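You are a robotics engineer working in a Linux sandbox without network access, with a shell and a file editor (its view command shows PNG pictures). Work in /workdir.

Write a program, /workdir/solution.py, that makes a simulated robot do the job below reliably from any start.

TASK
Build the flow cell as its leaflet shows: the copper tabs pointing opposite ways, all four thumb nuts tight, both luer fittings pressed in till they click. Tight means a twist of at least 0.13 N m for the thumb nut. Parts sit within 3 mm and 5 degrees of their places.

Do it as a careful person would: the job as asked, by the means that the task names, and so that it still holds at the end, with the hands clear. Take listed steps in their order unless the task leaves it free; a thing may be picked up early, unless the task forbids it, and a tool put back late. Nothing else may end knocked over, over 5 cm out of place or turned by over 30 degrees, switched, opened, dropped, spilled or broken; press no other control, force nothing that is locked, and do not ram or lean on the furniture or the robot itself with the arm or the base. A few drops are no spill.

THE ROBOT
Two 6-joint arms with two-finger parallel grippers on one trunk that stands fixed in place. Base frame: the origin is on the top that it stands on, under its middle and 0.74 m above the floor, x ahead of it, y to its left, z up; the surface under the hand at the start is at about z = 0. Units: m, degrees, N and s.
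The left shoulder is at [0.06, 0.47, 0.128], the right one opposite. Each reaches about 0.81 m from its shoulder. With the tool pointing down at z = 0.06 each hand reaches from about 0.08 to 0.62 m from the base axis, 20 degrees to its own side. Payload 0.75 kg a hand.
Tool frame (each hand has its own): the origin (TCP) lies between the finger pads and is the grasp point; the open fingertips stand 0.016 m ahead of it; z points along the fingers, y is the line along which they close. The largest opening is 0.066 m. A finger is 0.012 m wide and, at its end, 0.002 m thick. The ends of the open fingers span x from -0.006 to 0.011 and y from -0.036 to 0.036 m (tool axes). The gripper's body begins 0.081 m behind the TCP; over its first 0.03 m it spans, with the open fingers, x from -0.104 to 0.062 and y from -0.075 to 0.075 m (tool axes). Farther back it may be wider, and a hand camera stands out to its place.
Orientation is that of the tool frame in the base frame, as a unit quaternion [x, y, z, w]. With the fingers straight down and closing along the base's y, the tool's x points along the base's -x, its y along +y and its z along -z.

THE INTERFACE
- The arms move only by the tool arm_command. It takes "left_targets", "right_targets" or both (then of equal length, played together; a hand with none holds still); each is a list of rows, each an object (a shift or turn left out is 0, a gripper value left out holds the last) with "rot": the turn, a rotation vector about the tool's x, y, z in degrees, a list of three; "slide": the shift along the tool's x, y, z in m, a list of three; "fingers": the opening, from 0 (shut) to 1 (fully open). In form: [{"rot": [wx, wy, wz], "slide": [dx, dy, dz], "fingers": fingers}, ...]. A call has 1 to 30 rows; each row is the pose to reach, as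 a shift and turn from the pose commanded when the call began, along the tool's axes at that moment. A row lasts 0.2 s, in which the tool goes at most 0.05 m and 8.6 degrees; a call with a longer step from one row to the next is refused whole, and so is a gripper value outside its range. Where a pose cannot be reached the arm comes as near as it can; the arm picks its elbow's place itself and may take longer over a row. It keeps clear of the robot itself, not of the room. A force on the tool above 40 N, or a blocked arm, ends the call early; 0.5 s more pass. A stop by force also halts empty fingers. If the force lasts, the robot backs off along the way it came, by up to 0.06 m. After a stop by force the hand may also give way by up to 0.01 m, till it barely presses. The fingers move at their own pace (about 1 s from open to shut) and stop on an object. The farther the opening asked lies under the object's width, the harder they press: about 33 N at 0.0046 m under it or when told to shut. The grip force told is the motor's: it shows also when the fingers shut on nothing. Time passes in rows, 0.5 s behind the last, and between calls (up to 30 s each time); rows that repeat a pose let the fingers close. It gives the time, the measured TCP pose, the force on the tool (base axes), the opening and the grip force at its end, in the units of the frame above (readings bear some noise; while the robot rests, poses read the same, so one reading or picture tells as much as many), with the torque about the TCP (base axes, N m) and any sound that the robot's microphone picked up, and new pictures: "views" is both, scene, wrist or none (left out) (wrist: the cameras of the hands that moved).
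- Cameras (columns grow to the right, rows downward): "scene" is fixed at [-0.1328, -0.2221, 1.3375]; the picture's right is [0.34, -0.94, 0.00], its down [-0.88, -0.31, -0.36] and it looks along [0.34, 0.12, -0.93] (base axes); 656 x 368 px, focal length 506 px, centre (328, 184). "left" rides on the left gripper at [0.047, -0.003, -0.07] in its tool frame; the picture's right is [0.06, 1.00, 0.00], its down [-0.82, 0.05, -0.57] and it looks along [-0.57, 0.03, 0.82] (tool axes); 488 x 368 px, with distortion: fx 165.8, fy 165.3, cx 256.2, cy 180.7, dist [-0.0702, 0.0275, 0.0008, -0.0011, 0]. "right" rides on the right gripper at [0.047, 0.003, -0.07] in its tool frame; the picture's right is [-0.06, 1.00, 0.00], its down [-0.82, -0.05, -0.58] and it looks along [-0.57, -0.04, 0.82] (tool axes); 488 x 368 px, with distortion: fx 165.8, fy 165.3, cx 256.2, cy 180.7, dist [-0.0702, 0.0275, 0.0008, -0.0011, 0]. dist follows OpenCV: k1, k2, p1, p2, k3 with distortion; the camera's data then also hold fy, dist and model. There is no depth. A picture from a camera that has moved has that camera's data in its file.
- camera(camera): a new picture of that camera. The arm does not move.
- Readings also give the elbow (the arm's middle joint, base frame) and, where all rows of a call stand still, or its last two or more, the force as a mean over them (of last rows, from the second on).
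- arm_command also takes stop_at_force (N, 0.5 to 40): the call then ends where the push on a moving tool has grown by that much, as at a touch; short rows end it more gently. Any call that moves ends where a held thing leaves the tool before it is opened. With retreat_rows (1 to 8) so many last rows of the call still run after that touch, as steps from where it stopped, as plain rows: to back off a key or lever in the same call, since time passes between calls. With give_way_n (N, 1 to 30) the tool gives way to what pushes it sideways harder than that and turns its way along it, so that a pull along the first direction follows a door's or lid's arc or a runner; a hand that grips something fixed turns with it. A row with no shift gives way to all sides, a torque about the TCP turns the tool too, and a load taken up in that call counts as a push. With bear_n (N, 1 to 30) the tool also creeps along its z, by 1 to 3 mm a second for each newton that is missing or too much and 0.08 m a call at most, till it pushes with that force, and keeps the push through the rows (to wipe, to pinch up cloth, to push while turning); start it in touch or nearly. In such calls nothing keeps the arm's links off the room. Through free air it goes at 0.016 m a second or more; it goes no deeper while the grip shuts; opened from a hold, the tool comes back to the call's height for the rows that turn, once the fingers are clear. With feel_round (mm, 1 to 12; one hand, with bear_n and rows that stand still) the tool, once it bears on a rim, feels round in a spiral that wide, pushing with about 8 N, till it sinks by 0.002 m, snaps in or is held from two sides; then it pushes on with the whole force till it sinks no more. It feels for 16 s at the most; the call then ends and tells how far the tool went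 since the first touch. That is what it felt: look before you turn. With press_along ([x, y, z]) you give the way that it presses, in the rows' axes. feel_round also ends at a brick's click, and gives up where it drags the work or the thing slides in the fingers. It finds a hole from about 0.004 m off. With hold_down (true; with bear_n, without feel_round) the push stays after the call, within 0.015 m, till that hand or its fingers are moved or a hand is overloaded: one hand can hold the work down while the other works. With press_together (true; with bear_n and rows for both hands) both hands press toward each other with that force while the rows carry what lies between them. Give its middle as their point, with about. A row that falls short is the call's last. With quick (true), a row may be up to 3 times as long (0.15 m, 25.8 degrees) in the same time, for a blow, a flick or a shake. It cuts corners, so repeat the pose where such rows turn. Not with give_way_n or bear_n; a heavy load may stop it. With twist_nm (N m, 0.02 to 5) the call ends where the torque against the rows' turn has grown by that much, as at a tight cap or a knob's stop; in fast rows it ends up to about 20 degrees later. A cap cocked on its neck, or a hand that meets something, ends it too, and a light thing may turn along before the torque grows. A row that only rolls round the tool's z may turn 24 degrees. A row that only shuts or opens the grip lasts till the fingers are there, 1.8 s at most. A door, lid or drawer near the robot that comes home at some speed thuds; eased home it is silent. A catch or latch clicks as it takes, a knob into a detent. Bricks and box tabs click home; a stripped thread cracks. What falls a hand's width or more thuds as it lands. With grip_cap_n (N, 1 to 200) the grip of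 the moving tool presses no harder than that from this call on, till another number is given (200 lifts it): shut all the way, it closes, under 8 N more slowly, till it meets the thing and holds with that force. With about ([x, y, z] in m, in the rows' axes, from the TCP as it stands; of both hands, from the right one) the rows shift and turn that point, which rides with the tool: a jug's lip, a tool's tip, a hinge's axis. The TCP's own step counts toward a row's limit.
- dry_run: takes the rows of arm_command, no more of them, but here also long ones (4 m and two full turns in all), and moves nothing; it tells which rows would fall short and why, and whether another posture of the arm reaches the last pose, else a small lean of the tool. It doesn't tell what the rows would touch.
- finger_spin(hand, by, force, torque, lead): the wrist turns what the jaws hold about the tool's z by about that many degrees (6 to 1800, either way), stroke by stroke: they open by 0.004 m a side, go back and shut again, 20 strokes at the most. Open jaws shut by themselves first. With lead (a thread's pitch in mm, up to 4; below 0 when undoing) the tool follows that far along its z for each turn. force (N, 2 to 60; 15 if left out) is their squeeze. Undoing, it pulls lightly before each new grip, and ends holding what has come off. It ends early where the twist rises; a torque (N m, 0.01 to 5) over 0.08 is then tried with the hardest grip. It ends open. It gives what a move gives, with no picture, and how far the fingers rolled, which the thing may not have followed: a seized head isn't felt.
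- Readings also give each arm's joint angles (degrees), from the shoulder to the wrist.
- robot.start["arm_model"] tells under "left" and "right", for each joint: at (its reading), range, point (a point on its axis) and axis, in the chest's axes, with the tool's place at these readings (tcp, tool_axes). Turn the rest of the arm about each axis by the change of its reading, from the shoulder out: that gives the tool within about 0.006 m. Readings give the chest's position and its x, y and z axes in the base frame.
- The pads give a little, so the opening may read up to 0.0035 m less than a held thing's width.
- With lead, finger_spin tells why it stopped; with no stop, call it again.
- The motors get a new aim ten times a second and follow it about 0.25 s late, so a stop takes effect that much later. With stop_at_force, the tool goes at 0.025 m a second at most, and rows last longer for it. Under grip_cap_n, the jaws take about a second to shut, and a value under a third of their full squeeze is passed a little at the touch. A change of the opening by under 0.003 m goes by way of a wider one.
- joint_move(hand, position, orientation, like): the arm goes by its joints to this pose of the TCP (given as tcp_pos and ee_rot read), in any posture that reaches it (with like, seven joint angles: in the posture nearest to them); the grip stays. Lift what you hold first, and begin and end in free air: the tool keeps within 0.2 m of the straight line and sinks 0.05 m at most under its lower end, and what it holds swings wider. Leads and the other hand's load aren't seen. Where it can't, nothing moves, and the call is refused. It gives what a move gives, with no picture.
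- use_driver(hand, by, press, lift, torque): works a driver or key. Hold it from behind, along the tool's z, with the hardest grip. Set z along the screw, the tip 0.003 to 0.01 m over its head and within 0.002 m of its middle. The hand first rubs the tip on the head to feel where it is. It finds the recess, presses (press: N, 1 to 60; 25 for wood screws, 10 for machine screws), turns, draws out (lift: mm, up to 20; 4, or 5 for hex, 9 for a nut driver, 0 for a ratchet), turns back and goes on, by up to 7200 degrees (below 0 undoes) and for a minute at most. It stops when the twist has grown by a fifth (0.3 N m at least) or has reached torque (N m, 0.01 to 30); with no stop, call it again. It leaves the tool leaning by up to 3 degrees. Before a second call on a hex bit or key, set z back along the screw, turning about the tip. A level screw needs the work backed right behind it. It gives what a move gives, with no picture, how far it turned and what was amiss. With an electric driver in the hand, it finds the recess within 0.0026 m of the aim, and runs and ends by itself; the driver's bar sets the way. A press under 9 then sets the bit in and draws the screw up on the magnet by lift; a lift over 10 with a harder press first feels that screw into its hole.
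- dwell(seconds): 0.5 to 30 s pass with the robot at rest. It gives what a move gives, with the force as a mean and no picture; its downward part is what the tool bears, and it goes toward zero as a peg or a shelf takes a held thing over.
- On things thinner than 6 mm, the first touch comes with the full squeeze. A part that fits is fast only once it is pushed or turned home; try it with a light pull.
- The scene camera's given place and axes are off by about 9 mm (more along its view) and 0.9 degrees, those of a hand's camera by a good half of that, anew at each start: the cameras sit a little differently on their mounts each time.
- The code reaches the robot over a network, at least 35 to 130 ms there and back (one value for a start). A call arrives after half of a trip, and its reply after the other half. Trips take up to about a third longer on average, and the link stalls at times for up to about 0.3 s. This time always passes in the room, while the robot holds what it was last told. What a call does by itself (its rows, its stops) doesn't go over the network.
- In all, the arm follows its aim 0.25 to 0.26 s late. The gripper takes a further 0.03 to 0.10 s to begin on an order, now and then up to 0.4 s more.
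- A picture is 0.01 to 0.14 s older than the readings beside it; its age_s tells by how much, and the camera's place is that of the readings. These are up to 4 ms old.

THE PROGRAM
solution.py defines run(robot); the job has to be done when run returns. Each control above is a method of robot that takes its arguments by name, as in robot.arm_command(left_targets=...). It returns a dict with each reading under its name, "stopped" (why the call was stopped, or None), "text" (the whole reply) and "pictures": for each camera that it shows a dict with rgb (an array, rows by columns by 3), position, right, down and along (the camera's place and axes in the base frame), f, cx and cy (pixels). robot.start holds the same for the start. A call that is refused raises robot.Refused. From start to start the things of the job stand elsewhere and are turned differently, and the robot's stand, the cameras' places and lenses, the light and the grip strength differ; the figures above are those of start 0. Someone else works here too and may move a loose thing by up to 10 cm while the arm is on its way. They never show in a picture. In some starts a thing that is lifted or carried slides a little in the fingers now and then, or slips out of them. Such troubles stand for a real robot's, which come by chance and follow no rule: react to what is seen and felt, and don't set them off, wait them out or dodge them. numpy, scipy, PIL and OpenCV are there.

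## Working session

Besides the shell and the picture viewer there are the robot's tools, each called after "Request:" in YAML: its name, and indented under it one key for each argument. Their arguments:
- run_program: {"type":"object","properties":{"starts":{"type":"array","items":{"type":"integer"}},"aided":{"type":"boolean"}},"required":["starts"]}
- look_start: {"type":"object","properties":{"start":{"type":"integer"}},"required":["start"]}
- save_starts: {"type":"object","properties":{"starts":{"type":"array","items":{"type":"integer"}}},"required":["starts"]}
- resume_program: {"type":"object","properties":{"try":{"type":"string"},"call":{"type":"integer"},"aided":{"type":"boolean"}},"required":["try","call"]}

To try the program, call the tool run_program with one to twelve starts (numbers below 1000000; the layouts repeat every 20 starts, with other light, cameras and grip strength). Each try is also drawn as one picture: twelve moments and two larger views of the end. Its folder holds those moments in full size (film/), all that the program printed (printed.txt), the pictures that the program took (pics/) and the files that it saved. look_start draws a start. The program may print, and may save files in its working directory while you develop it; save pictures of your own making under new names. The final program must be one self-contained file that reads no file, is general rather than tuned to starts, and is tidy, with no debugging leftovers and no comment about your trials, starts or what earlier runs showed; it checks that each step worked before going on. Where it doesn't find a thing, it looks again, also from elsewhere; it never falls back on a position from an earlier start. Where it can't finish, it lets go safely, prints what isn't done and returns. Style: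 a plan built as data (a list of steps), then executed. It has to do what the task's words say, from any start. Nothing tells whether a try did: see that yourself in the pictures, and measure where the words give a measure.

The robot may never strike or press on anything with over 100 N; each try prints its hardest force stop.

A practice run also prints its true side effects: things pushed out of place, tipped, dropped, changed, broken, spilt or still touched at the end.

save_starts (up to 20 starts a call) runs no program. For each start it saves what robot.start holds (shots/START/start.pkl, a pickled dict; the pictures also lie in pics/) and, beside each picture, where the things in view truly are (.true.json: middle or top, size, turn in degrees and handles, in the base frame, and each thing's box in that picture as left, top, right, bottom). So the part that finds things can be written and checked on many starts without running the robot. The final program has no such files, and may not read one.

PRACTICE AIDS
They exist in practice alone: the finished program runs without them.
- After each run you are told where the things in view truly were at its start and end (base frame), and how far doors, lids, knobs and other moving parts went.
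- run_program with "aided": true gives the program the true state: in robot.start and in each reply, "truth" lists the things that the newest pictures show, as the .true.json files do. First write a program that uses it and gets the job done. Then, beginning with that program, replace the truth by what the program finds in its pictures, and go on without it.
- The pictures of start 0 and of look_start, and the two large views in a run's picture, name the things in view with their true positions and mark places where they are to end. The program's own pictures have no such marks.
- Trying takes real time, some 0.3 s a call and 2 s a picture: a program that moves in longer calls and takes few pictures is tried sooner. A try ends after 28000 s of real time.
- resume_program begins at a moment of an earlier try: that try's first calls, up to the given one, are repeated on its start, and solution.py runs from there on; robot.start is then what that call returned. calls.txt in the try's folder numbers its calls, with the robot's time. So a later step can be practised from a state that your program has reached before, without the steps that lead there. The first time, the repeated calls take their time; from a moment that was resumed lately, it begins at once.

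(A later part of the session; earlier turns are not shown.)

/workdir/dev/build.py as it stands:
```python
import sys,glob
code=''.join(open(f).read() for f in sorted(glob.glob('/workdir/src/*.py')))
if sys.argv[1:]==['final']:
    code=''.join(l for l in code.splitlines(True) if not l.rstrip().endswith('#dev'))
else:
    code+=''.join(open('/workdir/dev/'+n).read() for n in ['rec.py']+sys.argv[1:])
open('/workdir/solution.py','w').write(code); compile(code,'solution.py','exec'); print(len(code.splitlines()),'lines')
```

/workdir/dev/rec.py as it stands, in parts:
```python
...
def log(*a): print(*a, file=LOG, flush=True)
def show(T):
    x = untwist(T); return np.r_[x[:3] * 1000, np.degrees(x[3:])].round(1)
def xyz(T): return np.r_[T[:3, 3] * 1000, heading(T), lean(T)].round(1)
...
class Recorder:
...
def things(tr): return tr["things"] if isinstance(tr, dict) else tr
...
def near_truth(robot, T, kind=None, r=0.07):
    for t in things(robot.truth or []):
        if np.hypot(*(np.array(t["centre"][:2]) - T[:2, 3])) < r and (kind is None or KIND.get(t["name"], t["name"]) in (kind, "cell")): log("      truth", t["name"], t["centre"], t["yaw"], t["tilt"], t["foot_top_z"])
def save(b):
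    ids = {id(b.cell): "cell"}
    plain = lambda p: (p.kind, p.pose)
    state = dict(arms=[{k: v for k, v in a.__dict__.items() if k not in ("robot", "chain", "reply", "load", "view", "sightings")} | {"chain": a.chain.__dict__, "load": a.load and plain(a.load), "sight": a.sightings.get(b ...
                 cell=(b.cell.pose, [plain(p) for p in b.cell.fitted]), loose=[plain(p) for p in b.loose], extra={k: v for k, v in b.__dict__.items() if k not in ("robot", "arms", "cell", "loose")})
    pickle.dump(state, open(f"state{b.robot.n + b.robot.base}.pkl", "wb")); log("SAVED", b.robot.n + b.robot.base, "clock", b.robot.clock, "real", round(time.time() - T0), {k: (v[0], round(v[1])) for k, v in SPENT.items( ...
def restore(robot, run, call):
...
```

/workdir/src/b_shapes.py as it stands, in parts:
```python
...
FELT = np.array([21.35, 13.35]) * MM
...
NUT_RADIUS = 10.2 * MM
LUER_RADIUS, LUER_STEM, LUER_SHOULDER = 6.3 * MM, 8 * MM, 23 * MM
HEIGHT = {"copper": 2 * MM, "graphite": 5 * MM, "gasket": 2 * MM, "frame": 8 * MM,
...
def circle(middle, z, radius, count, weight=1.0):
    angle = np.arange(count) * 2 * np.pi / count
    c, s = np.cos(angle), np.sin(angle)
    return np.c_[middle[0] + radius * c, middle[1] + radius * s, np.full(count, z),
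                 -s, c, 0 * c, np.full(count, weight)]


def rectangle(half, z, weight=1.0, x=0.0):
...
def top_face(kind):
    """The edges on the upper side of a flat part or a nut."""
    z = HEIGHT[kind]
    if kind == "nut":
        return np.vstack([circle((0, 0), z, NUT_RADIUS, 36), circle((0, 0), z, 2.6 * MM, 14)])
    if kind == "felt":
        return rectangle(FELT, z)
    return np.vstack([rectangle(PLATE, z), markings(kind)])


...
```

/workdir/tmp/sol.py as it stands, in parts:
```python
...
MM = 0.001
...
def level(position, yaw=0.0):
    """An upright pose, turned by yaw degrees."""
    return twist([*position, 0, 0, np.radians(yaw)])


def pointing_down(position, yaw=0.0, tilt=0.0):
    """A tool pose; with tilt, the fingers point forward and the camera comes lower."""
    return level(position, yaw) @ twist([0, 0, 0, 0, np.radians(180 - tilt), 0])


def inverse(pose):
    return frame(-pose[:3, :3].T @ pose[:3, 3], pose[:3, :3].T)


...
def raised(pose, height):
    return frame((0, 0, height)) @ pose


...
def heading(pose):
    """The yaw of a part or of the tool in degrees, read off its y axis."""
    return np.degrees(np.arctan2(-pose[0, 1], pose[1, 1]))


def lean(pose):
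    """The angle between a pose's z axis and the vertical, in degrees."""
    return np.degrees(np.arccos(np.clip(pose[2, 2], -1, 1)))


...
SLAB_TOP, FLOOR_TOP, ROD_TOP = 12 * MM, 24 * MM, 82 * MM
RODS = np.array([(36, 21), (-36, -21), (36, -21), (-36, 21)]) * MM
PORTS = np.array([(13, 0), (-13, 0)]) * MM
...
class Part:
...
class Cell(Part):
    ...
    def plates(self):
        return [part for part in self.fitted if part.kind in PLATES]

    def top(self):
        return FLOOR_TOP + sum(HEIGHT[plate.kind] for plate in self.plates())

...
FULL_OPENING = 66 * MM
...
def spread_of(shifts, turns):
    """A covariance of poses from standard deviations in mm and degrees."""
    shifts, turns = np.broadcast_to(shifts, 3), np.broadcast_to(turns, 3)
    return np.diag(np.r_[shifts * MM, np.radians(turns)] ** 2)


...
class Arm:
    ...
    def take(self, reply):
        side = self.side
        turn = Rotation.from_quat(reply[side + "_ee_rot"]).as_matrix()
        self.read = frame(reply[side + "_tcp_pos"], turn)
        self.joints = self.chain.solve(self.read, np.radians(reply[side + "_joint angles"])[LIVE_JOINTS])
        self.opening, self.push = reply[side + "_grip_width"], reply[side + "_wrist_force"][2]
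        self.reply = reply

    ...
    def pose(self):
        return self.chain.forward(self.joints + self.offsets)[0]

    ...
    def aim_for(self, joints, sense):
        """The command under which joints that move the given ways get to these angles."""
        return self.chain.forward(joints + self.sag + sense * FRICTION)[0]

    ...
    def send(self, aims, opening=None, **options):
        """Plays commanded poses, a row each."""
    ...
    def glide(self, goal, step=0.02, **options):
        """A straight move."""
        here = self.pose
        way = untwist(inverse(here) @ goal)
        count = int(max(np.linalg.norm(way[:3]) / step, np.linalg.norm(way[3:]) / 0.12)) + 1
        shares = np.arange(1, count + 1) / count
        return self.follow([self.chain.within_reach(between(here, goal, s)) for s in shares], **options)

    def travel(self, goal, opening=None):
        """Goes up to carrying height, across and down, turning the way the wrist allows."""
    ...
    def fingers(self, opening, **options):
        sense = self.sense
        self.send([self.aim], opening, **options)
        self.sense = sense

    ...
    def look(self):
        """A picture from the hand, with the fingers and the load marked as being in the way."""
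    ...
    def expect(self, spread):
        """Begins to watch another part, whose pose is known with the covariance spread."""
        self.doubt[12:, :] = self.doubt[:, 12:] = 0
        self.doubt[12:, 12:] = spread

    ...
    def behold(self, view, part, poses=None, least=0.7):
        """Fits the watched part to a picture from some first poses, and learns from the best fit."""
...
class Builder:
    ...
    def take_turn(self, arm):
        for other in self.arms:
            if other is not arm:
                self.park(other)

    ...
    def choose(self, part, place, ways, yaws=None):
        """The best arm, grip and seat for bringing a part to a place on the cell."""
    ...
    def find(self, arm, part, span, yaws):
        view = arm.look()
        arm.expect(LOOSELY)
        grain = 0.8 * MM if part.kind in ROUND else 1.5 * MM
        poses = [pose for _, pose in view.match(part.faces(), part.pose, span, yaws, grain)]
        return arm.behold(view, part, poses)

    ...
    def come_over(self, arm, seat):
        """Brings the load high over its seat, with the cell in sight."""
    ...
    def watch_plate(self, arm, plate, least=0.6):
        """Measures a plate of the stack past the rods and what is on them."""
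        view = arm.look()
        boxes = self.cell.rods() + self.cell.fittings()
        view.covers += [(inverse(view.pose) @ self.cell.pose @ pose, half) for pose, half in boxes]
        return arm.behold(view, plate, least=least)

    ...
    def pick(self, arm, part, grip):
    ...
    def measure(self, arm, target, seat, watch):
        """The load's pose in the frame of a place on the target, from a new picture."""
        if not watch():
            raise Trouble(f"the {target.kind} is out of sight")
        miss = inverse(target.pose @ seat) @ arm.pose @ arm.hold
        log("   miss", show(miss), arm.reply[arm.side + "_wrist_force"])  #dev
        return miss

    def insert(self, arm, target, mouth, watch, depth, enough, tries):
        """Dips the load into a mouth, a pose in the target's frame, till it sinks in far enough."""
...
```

```bash
cd /workdir; grep -vE "learn|->|camera" runs/018_start1/trace.txt | cut -c1-200
```

```text
tool [ 0.9 -0.1 12.9]
      truth cell base [0.239, -0.125, 0.041] -89.0 0 [0.0, 0.082]
      truth thumb nut [0.261, -0.161, 0.082] 180.0 0 [0.074, 0.09]
sense 1.0 [-175.  175.]
roll -132.18570512369013 went -131.3 j -134 lag -0.8 T [-3.  5. -7.] F [-0.9, -0.6, 1.2] w 0.0281 0.1 t 495.9 None
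   NOT SEEN cell 0.54 52
tool [ 1.7  0.7 12.4]
      truth cell base [0.239, -0.125, 0.041] -89.0 0 [0.0, 0.082]
      truth thumb nut [0.261, -0.161, 0.082] 180.0 0 [0.074, 0.09]
roll 90 went 89.2 j -46 lag 0.8 T [-7. 12.  9.] F [1.0, 2.0, 2.0] w 0.02 13.1 t 499.1 None
roll 90 went 90.0 j 44 lag 0.8 T [-9.  6.  6.] F [2.0, 1.4, 1.9] w 0.02 13.6 t 500.5 None
roll 90 went 90.1 j 135 lag 0.7 T [-5. 16.  4.] F [1.7, 1.8, 1.9] w 0.02 13.5 t 501.9 None
tool [-0.1  0.7 11.7]
      truth cell base [0.239, -0.125, 0.041] -89.0 0 [0.0, 0.082]
      truth thumb nut [0.261, -0.161, 0.081] -91.0 0 [0.073, 0.089]
roll -270 went -268.9 j -134 lag -0.8 T [ 0. 10. -7.] F [1.6, 3.2, 0.8] w 0.0278 0.1 t 506.2 None
roll 90 went 89.3 j -45 lag 0.7 T [ 9. -1.  8.] F [1.8, 1.8, -0.1] w 0.0195 13.3 t 510.0 None
roll 90 went 90.0 j 45 lag 0.6 T [-4. 13.  5.] F [1.3, 2.4, 1.0] w 0.0195 13.4 t 511.4 None
roll 90 went 90.3 j 135 lag 0.4 T [-5. 11. 12.] F [3.1, 4.6, 1.9] w 0.0195 13.0 t 513.0 None
tool [-0.7  0.5 10.4]
      truth cell base [0.239, -0.125, 0.041] -89.0 0 [0.0, 0.082]
      truth thumb nut [0.261, -0.161, 0.08] -1.0 0 [0.072, 0.088]
roll -270 went -268.9 j -134 lag -0.7 T [ 8. -1. -7.] F [-0.4, -0.8, -0.5] w 0.0277 0.1 t 517.7 None
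roll 90 went 89.0 j -45 lag 0.8 T [-8. 12.  9.] F [0.3, 2.1, -0.1] w 0.0203 13.6 t 521.7 None
roll 90 went 89.7 j 44 lag 1.1 T [  4. -14.  10.] F [-0.5, 1.3, 0.3] w 0.0203 13.1 t 523.1 None
roll 90 went 90.0 j 134 lag 1.0 T [-3. -2. 11.] F [1.7, 1.1, 2.1] w 0.0203 13.2 t 524.6 None
tool [ 1.6  0.6 10. ]
      truth cell base [0.239, -0.125, 0.041] -89.0 0 [0.0, 0.082]
      truth thumb nut [0.261, -0.161, 0.08] 89.0 0 [0.072, 0.088]
roll -270 went -269.0 j -134 lag -0.7 T [ 7.  6. -5.] F [-0.3, -1.0, 0.2] w 0.0277 0.0 t 529.0 None
roll 90 went 89.3 j -45 lag 0.7 T [-1. 12. 10.] F [0.9, 2.3, 1.1] w 0.0198 13.5 t 532.7 None
roll 90 went 89.9 j 44 lag 0.8 T [-9.  4.  7.] F [2.8, 4.5, 1.3] w 0.0198 12.8 t 534.2 None
roll 90 went 89.8 j 134 lag 0.9 T [ 2.  1. 14.] F [0.1, 2.3, 0.5] w 0.0198 13.1 t 535.6 None
tool [0.7 0.5 9.3]
      truth cell base [0.239, -0.125, 0.041] -89.0 0 [0.0, 0.082]
      truth thumb nut [0.261, -0.161, 0.079] 179.0 0 [0.071, 0.087]
roll -270 went -269.3 j -134 lag -0.2 T [-4.  8. -8.] F [-1.1, -0.2, 0.3] w 0.028 0.1 t 540.0 None
roll 90 went 89.3 j -46 lag 0.8 T [1. 8. 8.] F [0.3, 2.1, 1.0] w 0.0198 13.2 t 543.7 None
roll 90 went 89.9 j 44 lag 1.0 T [-9.  3.  7.] F [0.8, 1.9, 0.7] w 0.0198 12.4 t 545.1 None
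roll 90 went 89.9 j 134 lag 0.9 T [2. 4. 6.] F [-1.5, 0.7, 0.3] w 0.0198 12.9 t 546.6 None
tool [0.5 0.3 8.5]
      truth cell base [0.239, -0.125, 0.041] -89.0 0 [0.0, 0.082]
      truth thumb nut [0.261, -0.161, 0.079] -90.0 0 [0.071, 0.087]
roll -270 went -268.8 j -134 lag -0.7 T [ 10.   2. -10.] F [-2.1, -3.8, -1.2] w 0.0278 0.0 t 550.9 None
roll 90 went 89.3 j -46 lag 0.8 T [-1. 14.  7.] F [-0.9, 0.5, 0.9] w 0.0198 13.0 t 554.4 None
roll 90 went 90.3 j 45 lag 0.6 T [-3.  8.  7.] F [1.5, 2.1, 0.2] w 0.0198 13.2 t 555.9 None
roll 90 went 89.8 j 135 lag 0.8 T [ 7. -1. 10.] F [-1.1, 1.8, -0.1] w 0.0198 12.7 t 557.3 None
tool [1.1 0.2 8. ]
      truth cell base [0.239, -0.125, 0.041] -89.0 0 [0.0, 0.082]
      truth thumb nut [0.261, -0.161, 0.078] -1.0 0 [0.07, 0.086]
roll -270 went -268.8 j -134 lag -0.8 T [ 2. -7. -6.] F [-0.1, 1.0, 0.3] w 0.0281 0.1 t 561.6 None
roll 90 went 89.0 j -46 lag 0.9 T [6. 7. 6.] F [1.0, 2.9, 0.3] w 0.0199 13.3 t 565.4 None
roll 90 went 90.1 j 44 lag 0.8 T [2. 2. 7.] F [-0.8, 0.5, 0.3] w 0.0199 13.4 t 566.8 None
roll 90 went 90.1 j 134 lag 0.8 T [ 4. 10.  3.] F [0.9, 2.5, 0.1] w 0.0199 13.6 t 568.4 None
tool [0.6 0.1 7.3]
      truth cell base [0.239, -0.125, 0.041] -89.0 0 [0.0, 0.082]
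      truth thumb nut [0.261, -0.161, 0.077] 89.0 0 [0.069, 0.085]
roll -270 went -269.0 j -134 lag -0.5 T [-5.  8. -6.] F [0.9, 0.9, 0.6] w 0.0278 0.1 t 572.6 None
roll 90 went 89.2 j -45 lag 0.7 T [ 9. 13.  7.] F [-0.8, -0.7, -0.3] w 0.02 13.1 t 576.2 None
roll 90 went 89.5 j 44 lag 1.2 T [-2. 12. 16.] F [0.7, 2.2, 2.8] w 0.0201 13.0 t 577.6 None
roll 90 went 90.8 j 135 lag 0.9 T [-8. 10.  8.] F [0.2, 7.4, -0.3] w 0.012 8.8 t 579.5 None
   NOT SEEN cell 0.09 56
tool [-11.2  -2.7   9.2]
      truth cell base [0.242, -0.129, 0.041] -94.0 0 [0.0, 0.082]
      truth thumb nut [0.261, -0.166, 0.077] -84.0 0 [0.069, 0.085]
roll -270 went -268.8 j -134 lag -0.9 T [-2.  5. -9.] F [-0.2, 1.1, -0.8] w 0.028 0.0 t 584.9 None
   # 71 arm_command stopped in row 4 (right hand): the torque grew by the amount asked; the commanded pose is now the measured one
roll 90 went 59.3 j -75 lag 0.0 T [ 1.  5. -3.] F [0.4, -0.8, -0.2] w 0.0178 12.3 t 589.0 stopped in row 4 (right hand): the torque grew by the amount asked; the commanded pose is now the measured one
   NOT SEEN cell 0.63 14
tool [10.5  6.2  5.1]
      truth cell base [0.242, -0.129, 0.041] -94.0 0 [0.0, 0.082]
      truth thumb nut [0.261, -0.166, 0.077] -98.0 0 [0.069, 0.085]
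roll 4 went 2.6 j -73 lag 1.4 T [12. -9. 30.] F [-0.7, -3.4, -0.3] w 0.0177 12.6 t 590.2 None
roll 4 went 4.3 j -68 lag 1.1 T [-8.  3. 15.] F [1.1, 0.3, 2.2] w 0.0176 13.2 t 591.8 None
roll 4 went 4.3 j -64 lag 0.8 T [-15.  10.  13.] F [0.3, -0.4, 3.7] w 0.0169 13.8 t 593.3 None
roll 4 went 4.0 j -60 lag 0.8 T [ 5. -5. 16.] F [-2.3, -6.2, 2.1] w 0.0159 13.7 t 594.9 None
roll 4 went 3.5 j -57 lag 1.2 T [ 9. -3. 14.] F [-3.6, -7.7, 3.0] w 0.0155 12.9 t 595.9 None
roll 4 went 4.2 j -52 lag 1.0 T [10.  2. 12.] F [-3.8, -7.8, 8.8] w 0.0152 13.3 t 597.0 None
roll 4 went 4.1 j -48 lag 0.9 T [ 3.  1. 25.] F [-3.1, -7.4, 6.0] w 0.0144 12.8 t 598.5 None
roll 4 went 4.0 j -44 lag 0.7 T [-19.  18.  27.] F [-3.4, -7.5, 9.3] w 0.0133 13.7 t 600.0 None
roll 4 went 3.6 j -41 lag 1.2 T [-16.  12.  25.] F [-5.0, -10.4, 10.1] w 0.0126 13.4 t 601.6 None
roll 4 went 3.9 j -37 lag 1.3 T [-1.  3. 25.] F [-6.3, -11.3, 6.7] w 0.0115 13.5 t 603.4 None
   NOT SEEN cell 0.54 52
tool [18.3  2.   5.3]
      truth cell base [0.242, -0.129, 0.041] -93.0 0 [0.0, 0.082]
      truth thumb nut [0.261, -0.166, 0.077] -102.0 0 [0.069, 0.085]
```

```bash
cd /workdir; sed -n '352,366p' runs/018_start1/calls.txt | cut -c1-220; grep -n "camera" runs/018_start1/trace.txt | tail -5
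```

```text
352 568.4 s arm_command
353 569.4 s arm_command
354 569.5 s camera
355 572.6 s arm_command
356 573.5 s arm_command
357 574.7 s arm_command
358 576.2 s arm_command
359 577.6 s arm_command
360 579.5 s arm_command
361 581.6 s arm_command
362 581.8 s camera
363 584.9 s arm_command
364 585.8 s arm_command
365 587.2 s arm_command
366 589.0 s arm_command
87:   # 67 camera right
95:   # 72 camera right
100:SAVED 367 clock 589.0 real 262 {'arm_command': (61, 213), 'camera': (11, 10)}
111:   # 83 camera right
116:SAVED 378 clock 603.4 real 295 {'arm_command': (71, 245), 'camera': (12, 11)}
```

```bash
cd /workdir; cat > dev/e10.py <<'E'

def run(robot):
    robot = Recorder(robot)
    b = self = restore(robot, "017_start1", 295); cell = b.cell; arm = b.arms[1]; robot.base = 356
    mouth = level((*RODS[0], ROD_TOP)); arm.load = None
    arm.take(robot.start); arm.aim = arm.aim_for(arm.joints, 0)
    watch = lambda: arm.behold(arm.look(), cell)
    def roll(by, step=24, **kw):
        n = int(np.ceil(abs(by) / step)); a = arm.aim; j0 = arm.joints[5]
        done = arm.send([a @ level((0, 0, 0), by * (i + 1) / n) for i in range(n)], **kw)
        r = arm.reply
        log("roll", by, "went", round(np.degrees(arm.joints[5] - j0), 1), "j", round(np.degrees(arm.joints[5])), "lag", round(show(inverse(arm.read) @ arm.aim)[5], 1), "T", round(-np.dot(r["right_torque"], arm.read[:3, 2]) * 100), "F", r["right_wrist_force"], "w", r["right_grip_width"], r["right_grip_force"], "xy", arm.read[:2, 3] * 1000, r["stopped"])
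        return done
    def rep():
        robot.camera(camera="right")
        log("     ", [(t["name"][:4], t["centre"], t["yaw"]) for t in things(robot.truth) if t["name"] in ("cell base", "thumb nut") and t["centre"][2] > 0.03])
    arm.fingers(0, grip_cap_n=200); rep()
    for k in range(3): roll(36, 12)
    rep()
    for k in range(20):
        roll(6, 2)
        if k % 2: rep()
    save(b)
E
python3 dev/build.py e10.py
```

```text
1191 lines
```

Request:
resume_program:
  try: "018_start1"
  call: 356
  aided: true

```text
start 1: the program ran to its end; ended at 604 s after 36 calls; force stops 0; side effects: fc nut is still touched; picture: runs/019_start1/film.png
truly, at the start (base frame, m): cell base middle [0.239, -0.125, 0.041], turned -89.0 degrees; copper collector middle [0.234, 0.219, 0.016], turned 70.0 degrees; graphite electrode middle [0.26, -0.275, 0.018], turned -90.0 degrees; gasket middle [0.273, 0.062, 0.016], turned -110.0 degrees; flow frame middle [0.188, 0.092, 0.019], turned -110.0 degrees; membrane plate middle [0.26, -0.4, 0.016], turned -90.0 degrees; flow frame middle [0.35, -0.275, 0.019], turned -90.0 degrees; gasket middle [0.4, 0.149, 0.016], turned -110.0 degrees; graphite electrode middle [0.357, 0.031, 0.018], turned -110.0 degrees; copper collector middle [0.35, -0.41, 0.016], turned -90.0 degrees; end plate middle [0.315, 0.179, 0.02], turned -110.0 degrees; carbon felt block middle [0.44, -0.275, 0.019], turned -90.0 degrees; thumb nut middle [0.395, -0.177, 0.008], turned 164.0 degrees; thumb nut middle [0.465, -0.164, 0.008], turned 155.0 degrees; thumb nut middle [0.319, -0.175, 0.008], turned 44.0 degrees; thumb nut middle [0.365, -0.112, 0.008], turned 125.0 degrees
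truly, at the end (base frame, m): cell base middle [0.239, -0.125, 0.041], turned -89.0 degrees; copper collector middle [0.24, -0.115, 0.058], turned 91.0 degrees; graphite electrode middle [0.239, -0.125, 0.028], turned -89.0 degrees; gasket middle [0.239, -0.125, 0.032], turned -89.0 degrees; flow frame middle [0.239, -0.125, 0.046], turned -89.0 degrees; membrane plate middle [0.239, -0.125, 0.042], turned -89.0 degrees; flow frame middle [0.24, -0.125, 0.037], turned -88.0 degrees; gasket middle [0.239, -0.126, 0.051], turned -89.0 degrees; graphite electrode middle [0.239, -0.125, 0.055], turned -89.0 degrees; copper collector middle [0.239, -0.135, 0.025], turned -88.0 degrees; end plate middle [0.24, -0.125, 0.064], turned -88.0 degrees; thumb nut middle [0.261, -0.161, 0.077], turned -120.0 degrees; thumb nut middle [0.465, -0.164, 0.008], turned 155.0 degrees; thumb nut middle [0.319, -0.175, 0.008], turned 44.0 degrees; thumb nut middle [0.365, -0.112, 0.008], turned 125.0 degrees; cover nut middle [0.315, 0.468, 0.119], turned -90.0 degrees
```

```bash
cd /workdir; grep -vE "learn|->|camera" runs/019_start1/trace.txt | cut -c1-200
```

```text
      [('cell', [0.239, -0.125, 0.041], -89.0), ('thum', [0.261, -0.161, 0.077], 89.0)]
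roll 36 went 35.3 j -100 lag 1.2 T 8 F [0.3, 2.8, 0.6] w 0.0195 29.1 xy [ 258.6 -158.3] None
roll 36 went 36.0 j -64 lag 1.3 T 10 F [1.0, 1.5, -1.5] w 0.0195 28.9 xy [ 258.5 -158.3] None
roll 36 went 36.0 j -27 lag 1.1 T 16 F [1.1, 2.3, 0.3] w 0.0193 28.9 xy [ 258.5 -158.4] None
      [('cell', [0.239, -0.125, 0.041], -89.0), ('thum', [0.261, -0.161, 0.077], -19.0)]
roll 6 went 6.0 j -21 lag 1.2 T 18 F [-1.5, -0.6, 0.3] w 0.0193 29.0 xy [ 258.5 -158.4] None
roll 6 went 5.9 j -16 lag 1.2 T 12 F [0.9, 0.8, -0.4] w 0.0193 28.9 xy [ 258.5 -158.4] None
      [('cell', [0.239, -0.125, 0.041], -89.0), ('thum', [0.261, -0.161, 0.077], -31.0)]
roll 6 went 5.8 j -10 lag 1.4 T 18 F [0.8, 1.3, 0.0] w 0.0193 29.1 xy [ 258.5 -158.4] None
roll 6 went 6.4 j -3 lag 1.1 T 20 F [-1.2, 0.2, -0.7] w 0.0193 29.0 xy [ 258.5 -158.4] None
      [('cell', [0.239, -0.125, 0.041], -89.0), ('thum', [0.261, -0.161, 0.077], -43.0)]
roll 6 went 5.5 j 2 lag 1.5 T 16 F [-1.1, -0.7, -0.1] w 0.0193 29.3 xy [ 258.4 -158.4] None
roll 6 went 5.9 j 8 lag 1.6 T 19 F [-1.1, -0.9, 0.3] w 0.0193 29.0 xy [ 258.4 -158.4] None
      [('cell', [0.239, -0.125, 0.041], -89.0), ('thum', [0.261, -0.161, 0.077], -54.0)]
roll 6 went 6.0 j 14 lag 1.5 T 19 F [-0.3, 1.8, 0.4] w 0.0193 29.2 xy [ 258.4 -158.4] None
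roll 6 went 6.2 j 20 lag 1.4 T 22 F [1.9, 1.4, 0.8] w 0.0193 28.7 xy [ 258.4 -158.4] None
      [('cell', [0.239, -0.125, 0.041], -89.0), ('thum', [0.261, -0.161, 0.077], -67.0)]
roll 6 went 5.8 j 26 lag 1.5 T 22 F [-0.9, -0.6, -0.1] w 0.0193 28.7 xy [ 258.4 -158.4] None
roll 6 went 5.9 j 32 lag 1.6 T 23 F [1.6, 4.5, 5.0] w 0.0193 29.1 xy [ 258.3 -158.4] None
      [('cell', [0.239, -0.125, 0.041], -89.0), ('thum', [0.261, -0.161, 0.077], -78.0)]
roll 6 went 6.2 j 38 lag 1.4 T 27 F [-1.0, -0.3, 0.4] w 0.0193 29.5 xy [ 258.3 -158.4] None
roll 6 went 5.8 j 44 lag 1.5 T 31 F [0.7, 2.4, 1.7] w 0.0193 29.1 xy [ 258.2 -158.4] None
      [('cell', [0.239, -0.125, 0.041], -89.0), ('thum', [0.261, -0.161, 0.077], -90.0)]
roll 6 went 6.0 j 50 lag 1.6 T 29 F [0.7, 2.5, 0.0] w 0.0193 29.2 xy [ 258.1 -158.4] None
roll 6 went 6.2 j 56 lag 1.6 T 28 F [-0.9, -0.4, 0.2] w 0.0193 28.6 xy [ 258.1 -158.3] None
      [('cell', [0.239, -0.125, 0.041], -89.0), ('thum', [0.261, -0.161, 0.077], -101.0)]
roll 6 went 6.2 j 62 lag 1.4 T 31 F [1.2, 2.2, 1.0] w 0.0193 29.2 xy [ 258.1 -158.3] None
roll 6 went 5.5 j 68 lag 1.8 T 29 F [-0.1, 1.9, -0.7] w 0.0193 28.9 xy [ 258.  -158.2] None
      [('cell', [0.239, -0.125, 0.041], -89.0), ('thum', [0.261, -0.161, 0.077], -112.0)]
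roll 6 went 6.1 j 74 lag 1.7 T 33 F [-1.7, 0.0, 1.0] w 0.0195 29.2 xy [ 257.6 -158. ] None
roll 6 went 6.4 j 80 lag 1.5 T 30 F [-0.4, 2.7, 2.8] w 0.0198 29.3 xy [ 257.  -157.7] None
      [('cell', [0.239, -0.125, 0.041], -89.0), ('thum', [0.261, -0.161, 0.077], -119.0)]
roll 6 went 6.7 j 87 lag 0.9 T 3 F [-1.8, 0.8, 0.0] w 0.0198 28.9 xy [ 256.3 -157.1] None
roll 6 went 5.4 j 92 lag 1.6 T 26 F [-1.2, 2.0, 0.6] w 0.0195 28.7 xy [ 255.7 -156.4] None
      [('cell', [0.239, -0.125, 0.041], -89.0), ('thum', [0.261, -0.161, 0.077], -120.0)]
```

```bash
cd /workdir
cat > dev/e11.py <<'E'

def run(robot):
    robot = Recorder(robot)
    b = self = restore(robot, "016_start1", 276); cell = b.cell; arm = b.arms[1]
    part = Part("luer", level((0.484, -0.066, 0))); b.loose.append(part)
    place = (*PORTS[0], cell.top())
    cost, arm, grip, seat = self.choose(part, place, (0, 180))
    log("STEP", arm.side, cost, lean(grip), xyz(seat))
    self.take_turn(arm)
    arm.travel(raised(part.pose, 0.08) @ grip, FULL_OPENING); self.find(arm, part, 0.04, (0,)); near_truth(robot, part.pose, "luer")
    yaw = heading(arm.pose)
    for x, z, tilt in ((-0.03, 0.035, 0), (-0.035, 0.03, -25), (-0.02, 0.03, 30)):
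        arm.glide(level(part.pose[:3, 3], yaw) @ pointing_down((-x, 0, z + 0.02), 0, tilt)); arm.behold(arm.look(), part, least=0.4)
    self.pick(arm, part, grip); self.come_over(arm, seat)
    window = Part("end plate", cell.pose @ cell.plates()[-1].pose)
    arm.expect(spread_of((1, 1, 0.5), (0.3, 0.3, 1)))
    watch = lambda: self.watch_plate(arm, window)
    mouth = inverse(cell.plates()[-1].pose) @ seat
    arm.glide(window.pose @ raised(mouth, 0.015) @ inverse(arm.hold)); watch(); save(b)
    self.insert(arm, window, mouth, watch, 5 * MM, 2.5 * MM, 12); near_truth(robot, cell.pose, "luer"); save(b)
    for k in range(8):
        arm.send([raised(arm.aim, -0.001), raised(arm.aim, -0.002), raised(arm.aim, -0.002)])
        self.measure(arm, window, mouth, watch); near_truth(robot, cell.pose, "luer")
        if arm.push > 28: break
    save(b)
E
python3 dev/build.py e11.py
```

```text
1193 lines
```

Request:
resume_program:
  try: "016_start1"
  call: 276
  aided: true

```text
start 1: the program crashed; ended at 473 s after 11 calls; force stops 0; side effects: none; picture: runs/020_start1/film.png
truly, at the start (base frame, m): cell base middle [0.239, -0.125, 0.041], turned -89.0 degrees; copper collector middle [0.234, 0.219, 0.016], turned 70.0 degrees; graphite electrode middle [0.26, -0.275, 0.018], turned -90.0 degrees; gasket middle [0.273, 0.062, 0.016], turned -110.0 degrees; flow frame middle [0.188, 0.092, 0.019], turned -110.0 degrees; membrane plate middle [0.26, -0.4, 0.016], turned -90.0 degrees; flow frame middle [0.35, -0.275, 0.019], turned -90.0 degrees; gasket middle [0.4, 0.149, 0.016], turned -110.0 degrees; graphite electrode middle [0.357, 0.031, 0.018], turned -110.0 degrees; copper collector middle [0.35, -0.41, 0.016], turned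 -90.0 degrees; end plate middle [0.315, 0.179, 0.02], turned -110.0 degrees; carbon felt block middle [0.44, -0.275, 0.019], turned -90.0 degrees; thumb nut middle [0.395, -0.177, 0.008], turned 164.0 degrees; thumb nut middle [0.465, -0.164, 0.008], turned 155.0 degrees; thumb nut middle [0.319, -0.175, 0.008], turned 44.0 degrees; thumb nut middle [0.365, -0.112, 0.008], turned 125.0 degrees
truly, at the end (base frame, m): cell base middle [0.239, -0.125, 0.041], turned -89.0 degrees; copper collector middle [0.24, -0.115, 0.058], turned 91.0 degrees; graphite electrode middle [0.239, -0.125, 0.029], turned -89.0 degrees; flow frame middle [0.239, -0.125, 0.046], turned -89.0 degrees; membrane plate middle [0.239, -0.125, 0.042], turned -89.0 degrees; flow frame middle [0.24, -0.124, 0.037], turned -88.0 degrees; gasket middle [0.239, -0.126, 0.051], turned -89.0 degrees; graphite electrode middle [0.239, -0.125, 0.055], turned -89.0 degrees; copper collector middle [0.239, -0.135, 0.025], turned -88.0 degrees; end plate middle [0.24, -0.125, 0.064], turned -88.0 degrees; thumb nut middle [0.395, -0.177, 0.008], turned 164.0 degrees; thumb nut middle [0.465, -0.164, 0.008], turned 155.0 degrees; thumb nut middle [0.319, -0.175, 0.008], turned 44.0 degrees; thumb nut middle [0.365, -0.112, 0.008], turned 125.0 degrees; luer fitting middle [0.484, -0.066, 0.015], turned 59.0 degrees; luer fitting middle [0.283, -0.506, 0.015], turned -169.0 degrees
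Traceback (most recent call last):
  File "solution.py", line 1182, in run
    self.pick(arm, part, grip); self.come_over(arm, seat)
    ~~~~~~~~~^^^^^^^^^^^^^^^^^
  File "solution.py", line 1000, in pick
    raise Trouble(f"the {part.kind} isn't where it was")
<run_path>.Trouble: the luer isn't where it was
```

```bash
cd /workdir; grep -v "truth cell" runs/020_start1/trace.txt | cut -c1-200; cd dev; python3 fits.py 020_start1 1-32 luer 5 360
```

```text
STEP right 0.4833123956464402 160.0 [ 13.   0.  70. 150.   0.]
   # 3 camera right
   NOT SEEN luer 0.1 53
      truth luer fitting [0.484, -0.066, 0.015] 59.0 0 [0.0, 0.03]
   # 5 camera right
   learn luer 0.88 51 innov [-3.2 -0.2 -0.9  0.1 -0.1  0. ] offs [ 0.3  0.1  0.2 -1.   0.5 -0.1] sd [0.4 0.3 0.9]
      -> [480.8 -66.4  -0.1   0.    0.1]
   # 7 camera right
   learn luer 0.91 49 innov [-0.4  0.2 -0.3  0.1  0.1  0.1] offs [ 0.3  0.1  0.2 -1.   0.5  0.1] sd [0.4 0.4 0.7]
      -> [480.7 -66.4  -0.1   0.    0.1]
   # 9 camera right
   learn luer 0.85 49 innov [-0.3 -0.2 -0.2  0.1 -0.1  0. ] offs [ 0.3  0.1  0.1 -1.   0.6  0.1] sd [0.4 0.2 0.4]
      -> [480.6 -66.6  -0.1   0.    0.2]
   # 11 camera right
   NOT SEEN luer 0.1 52
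```

View /workdir/tmp/a.png

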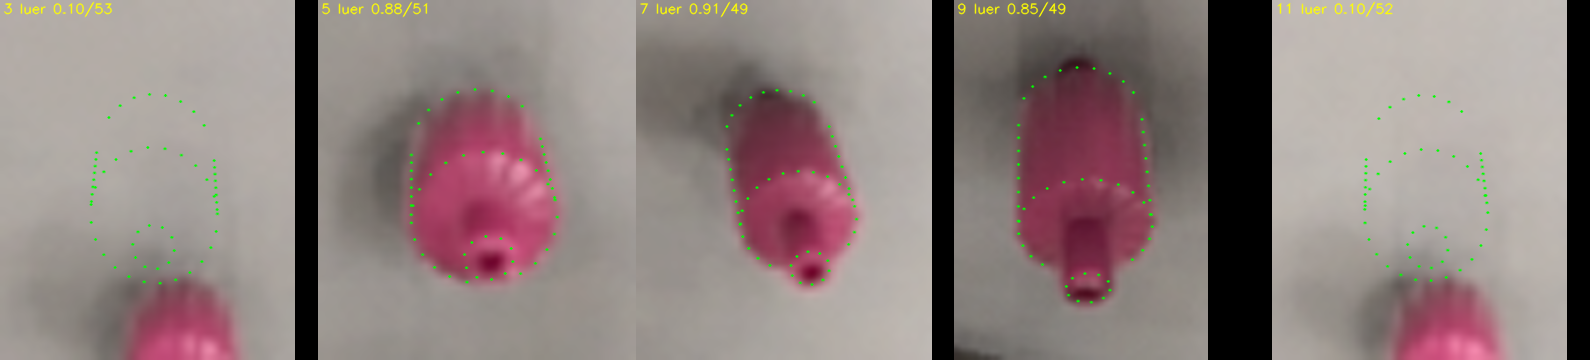

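```bash
cd /workdir; python3 - <<'E'
p='src/b_shapes.py'; s=open(p).read()
s=s.replace('''    if kind == "felt":
        return rectangle(FELT, z)
''','''    if kind == "luer":
        return circle((0, 0), LUER_SHOULDER, LUER_RADIUS, 24)
    if kind == "felt":
        return rectangle(FELT, z)
''').replace("the upper side of a flat part or a nut.","the upper side of a part.").replace("= 6.3 * MM, 8 * MM, 23 * MM","= 6.2 * MM, 8 * MM, 23 * MM")
open(p,'w').write(s)
p='dev/e11.py'; s=open(p).read()
a=s.index("    arm.travel(raised(part.pose, 0.08)"); b=s.index("    self.pick(")
open(p,'w').write(s[:a]+s[b:])
E
python3 dev/build.py e11.py
```

```text
1191 lines
```

Request:
resume_program:
  try: "016_start1"
  call: 276
  aided: true

```text
start 1: the program ran to its end; ended at 502 s after 34 calls; force stops 0; side effects: fc luer is still touched; picture: runs/021_start1/film.png
truly, at the start (base frame, m): cell base middle [0.239, -0.125, 0.041], turned -89.0 degrees; copper collector middle [0.234, 0.219, 0.016], turned 70.0 degrees; graphite electrode middle [0.26, -0.275, 0.018], turned -90.0 degrees; gasket middle [0.273, 0.062, 0.016], turned -110.0 degrees; flow frame middle [0.188, 0.092, 0.019], turned -110.0 degrees; membrane plate middle [0.26, -0.4, 0.016], turned -90.0 degrees; flow frame middle [0.35, -0.275, 0.019], turned -90.0 degrees; gasket middle [0.4, 0.149, 0.016], turned -110.0 degrees; graphite electrode middle [0.357, 0.031, 0.018], turned -110.0 degrees; copper collector middle [0.35, -0.41, 0.016], turned -90.0 degrees; end plate middle [0.315, 0.179, 0.02], turned -110.0 degrees; carbon felt block middle [0.44, -0.275, 0.019], turned -90.0 degrees; thumb nut middle [0.395, -0.177, 0.008], turned 164.0 degrees; thumb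 nut middle [0.465, -0.164, 0.008], turned 155.0 degrees; thumb nut middle [0.319, -0.175, 0.008], turned 44.0 degrees; thumb nut middle [0.365, -0.112, 0.008], turned 125.0 degrees
truly, at the end (base frame, m): cell base middle [0.239, -0.125, 0.041], turned -89.0 degrees; copper collector middle [0.24, -0.115, 0.058], turned 91.0 degrees; graphite electrode middle [0.239, -0.125, 0.029], turned -89.0 degrees; gasket middle [0.239, -0.125, 0.032], turned -89.0 degrees; flow frame middle [0.239, -0.125, 0.046], turned -89.0 degrees; membrane plate middle [0.239, -0.125, 0.042], turned -89.0 degrees; flow frame middle [0.24, -0.124, 0.037], turned -88.0 degrees; gasket middle [0.239, -0.125, 0.051], turned -89.0 degrees; graphite electrode middle [0.239, -0.125, 0.055], turned -89.0 degrees; copper collector middle [0.239, -0.135, 0.025], turned -88.0 degrees; end plate middle [0.24, -0.124, 0.064], turned -88.0 degrees; thumb nut middle [0.395, -0.177, 0.008], turned 164.0 degrees; thumb nut middle [0.465, -0.164, 0.008], turned 155.0 degrees; thumb nut middle [0.319, -0.175, 0.008], turned 44.0 degrees; thumb nut middle [0.365, -0.112, 0.008], turned 125.0 degrees; luer fitting middle [0.24, -0.137, 0.076], turned 123.0 degrees
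```

```bash
cd /workdir; grep -v "truth cell" runs/021_start1/trace.txt | cut -c1-200; cd dev; python3 fits.py 021_start1 1-24 - 4 488
```

```text
STEP right 0.4833123956464402 160.0 [ 13.   0.  70. 150.   0.]
   # 3 camera right
   learn luer 0.91 51 innov [ 0.4 -0.1 -0.2  0.1 -0.1 -0. ] offs [ 0.3  0.1  0.2 -0.9  0.5 -0.1] sd [0.6 0.3 1.5]
      -> [479.4 -67.1  -0.1  -0.    0.1]
   # 5 camera right
   learn luer 0.86 49 innov [ 0.1  0.1 -0.2  0.  -0.   0. ] offs [ 0.3  0.1  0.2 -0.9  0.5 -0.1] sd [0.5 0.3 0.8]
      -> [479.4 -67.1  -0.1  -0.    0.1]
   settle 0 [-3.8  2.8 -2.6] 0.5
   settle 1 [-0.9  0.9  0.4] 0.2
   at grip [ 0.7 -0.4 -0.9 -0.  -0.2  0.4]
   width 0.0117 29.2
   # 11 camera right
   grope 0.71 0.9
   load 0.9 21 [ 1.7  0.6 -1.2  0.  -0.7 -0.3]
   learn cell 0.98 74 innov [ 0.3  0.  -0.3 -0.2  0.2  0.2] offs [ 0.3  0.1  0.2 -1.   0.5 -0.1] sd [0.3 0.1 0.4]
      -> [ 236.9 -125.9    0.6  -88.7    0.2]
   # 13 camera right
   load 0.82 21 [ 0.  -0.1 -0.  -0.   0.  -0. ]
   learn end plate 0.89 80 innov [-0.4 -0.2 -1.2  0.1 -0.1  0.5] offs [ 0.3 -0.   0.2 -1.   0.5 -0.1] sd [0.2 0.1 0.2]
      -> [ 237.1 -125.8   60.2  -88.3    0.2]
SAVED 289 clock 479.6 real 20 {'arm_command': (9, 14), 'camera': (4, 4)}
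   settle 0 [ 1.8 -0.4  0.7] 0.1
   settle 1 [-0.2  0.3  0.1] -0.1
   # 16 camera right
   load 0.83 21 [ 0.  -0.  -0.  -0.1  0.   0. ]
   learn end plate 1.0 58 innov [-0.2  0.1  0.2  0.   0.  -0.1] offs [ 0.3 -0.   0.2 -1.   0.5 -0.1] sd [0.1 0.1 0.2]
      -> [ 237.1 -125.8   60.2  -88.4    0.2]
   miss [-0.1  0.2 -0.1 -0.2  0.1 -0. ] [-0.4, 1.1, 2.9]
   dip 0 [0. 0.]
   # 18 camera right
   load 0.92 20 [-0. -0.  0. -0.  0.  0.]
   learn end plate 1.0 58 innov [ 0.   0.   0.1  0.1  0.1 -0. ] offs [ 0.3  0.   0.2 -1.   0.6 -0. ] sd [0.1 0.1 0.1]
      -> [ 237.1 -125.8   60.2  -88.4    0.2]
   miss [ 0.5 -0.3 -4.8  0.1 -0.1 -0.2] [-0.7, 1.4, 2.9]
      truth luer fitting [0.241, -0.138, 0.08] 121.0 1 [0.065, 0.095]
SAVED 294 clock 489.5 real 32 {'arm_command': (12, 24), 'camera': (6, 6)}
   # 20 camera right
   load 0.93 21 [-0.1 -0.  -0.  -0.   0.  -0. ]
   learn end plate 1.0 56 innov [ 0.1  0.  -0.1  0.  -0.  -0. ] offs [ 0.3  0.   0.2 -1.   0.6 -0. ] sd [0.1 0.1 0.1]
      -> [ 237.1 -125.8   60.2  -88.4    0.2]
   miss [ 0.5 -0.3 -6.3  0.1 -0.1 -0.2] [-1.1, 1.9, 3.8]
      truth luer fitting [0.24, -0.138, 0.078] 121.0 1 [0.063, 0.093]
   # 22 camera right
   load 0.92 20 [-0.   0.   0.  -0.1  0.  -0. ]
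   learn end plate 1.0 56 innov [ 0.  -0.  -0.1 -0.  -0.   0. ] offs [ 0.3 -0.   0.2 -1.   0.6 -0. ] sd [0.1 0.1 0.1]
      -> [ 237.1 -125.8   60.2  -88.4    0.2]
   miss [ 0.5 -0.2 -7.3 -0.  -0.2 -0.2] [0.6, 0.4, 4.3]
      truth luer fitting [0.24, -0.138, 0.077] 121.0 1 [0.062, 0.093]
   # 23 arm_command heard: snap
   # 24 camera right
   load 0.93 21 [ 0. -0. -0. -0.  0.  0.]
   learn end plate 1.0 54 innov [-0.1  0.1  0.1  0.  -0.  -0. ] offs [ 0.3 -0.   0.2 -1.   0.6 -0. ] sd [0.1 0.1 0.1]
      -> [ 237.1 -125.8   60.2  -88.4    0.2]
   miss [ 0.7  0.3 -8.4  0.1 -0.2 -0.2] [-1.8, -1.4, 7.8]
      truth luer fitting [0.24, -0.138, 0.076] 121.0 1 [0.061, 0.091]
   # 26 camera right
   load 0.9 20 [ 0.  -0.   0.  -0.   0.1  0. ]
   learn end plate 0.99 53 innov [-0.  -0.  -0.1 -0.  -0.   0. ] offs [ 0.3 -0.   0.2 -1.   0.6 -0. ] sd [0.1 0.1 0.1]
      -> [ 237.1 -125.8   60.2  -88.4    0.2]
   miss [ 0.7  0.3 -8.4  0.1 -0.1 -0.2] [-2.5, -2.6, 12.5]
      truth luer fitting [0.24, -0.138, 0.076] 121.0 1 [0.061, 0.091]
   # 28 camera right
   load 0.88 20 [-0. -0.  0. -0.  0. -0.]
   learn end plate 1.0 53 innov [-0.2  0.  -0.   0.   0.   0. ] offs [ 0.3 -0.1  0.2 -1.   0.6 -0. ] sd [0.1 0.1 0.1]
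      -> [ 237.1 -125.8   60.2  -88.4    0.2]
   miss [ 0.9  0.3 -8.5  0.1 -0.5 -0. ] [-2.9, -2.8, 14.6]
      truth luer fitting [0.24, -0.138, 0.076] 122.0 1 [0.061, 0.091]
   # 30 camera right
   load 0.95 20 [-0. -0. -0. -0.  0. -0.]
   learn end plate 1.0 52 innov [-0.3 -0.   0.1  0.   0.   0. ] offs [ 0.3 -0.1  0.3 -1.   0.5 -0. ] sd [0.1 0.1 0.1]
      -> [ 237.1 -125.8   60.2  -88.4    0.2]
   miss [ 1.1  0.4 -8.6  0.1 -0.7 -0.1] [-3.7, -5.2, 18.0]
      truth luer fitting [0.24, -0.137, 0.076] 123.0 1 [0.061, 0.091]
   # 32 camera right
   load 0.93 20 [ 0.1  0.1  0.2 -0.1  0.1 -0. ]
   learn end plate 1.0 51 innov [-0.2 -0.  -0.  -0.   0.  -0. ] offs [ 0.2 -0.1  0.3 -1.   0.5 -0. ] sd [0.1 0.1 0.1]
      -> [ 237.1 -125.8   60.2  -88.5    0.2]
   miss [ 1.4  0.5 -8.8  0.1 -0.8 -0.3] [-3.9, -6.0, 19.9]
      truth luer fitting [0.24, -0.137, 0.076] 123.0 1 [0.061, 0.091]
   # 34 camera right
   load 0.82 20 [ 0.2  0.1  0.4 -0.1  0.2  0. ]
   learn end plate 0.99 51 innov [-0.2 -0.1  0.  -0.   0.   0. ] offs [ 0.2 -0.1  0.3 -1.   0.5 -0. ] sd [0.1 0.1 0.1]
      -> [ 237.1 -125.8   60.2  -88.5    0.2]
   miss [ 2.1  0.9 -9.6  0.1 -0.7 -0.3] [-4.7, -8.2, 20.4]
      truth luer fitting [0.24, -0.137, 0.076] 123.0 0 [0.061, 0.091]
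SAVED 310 clock 501.3 real 83 {'arm_command': (20, 64), 'camera': (14, 16)}
```

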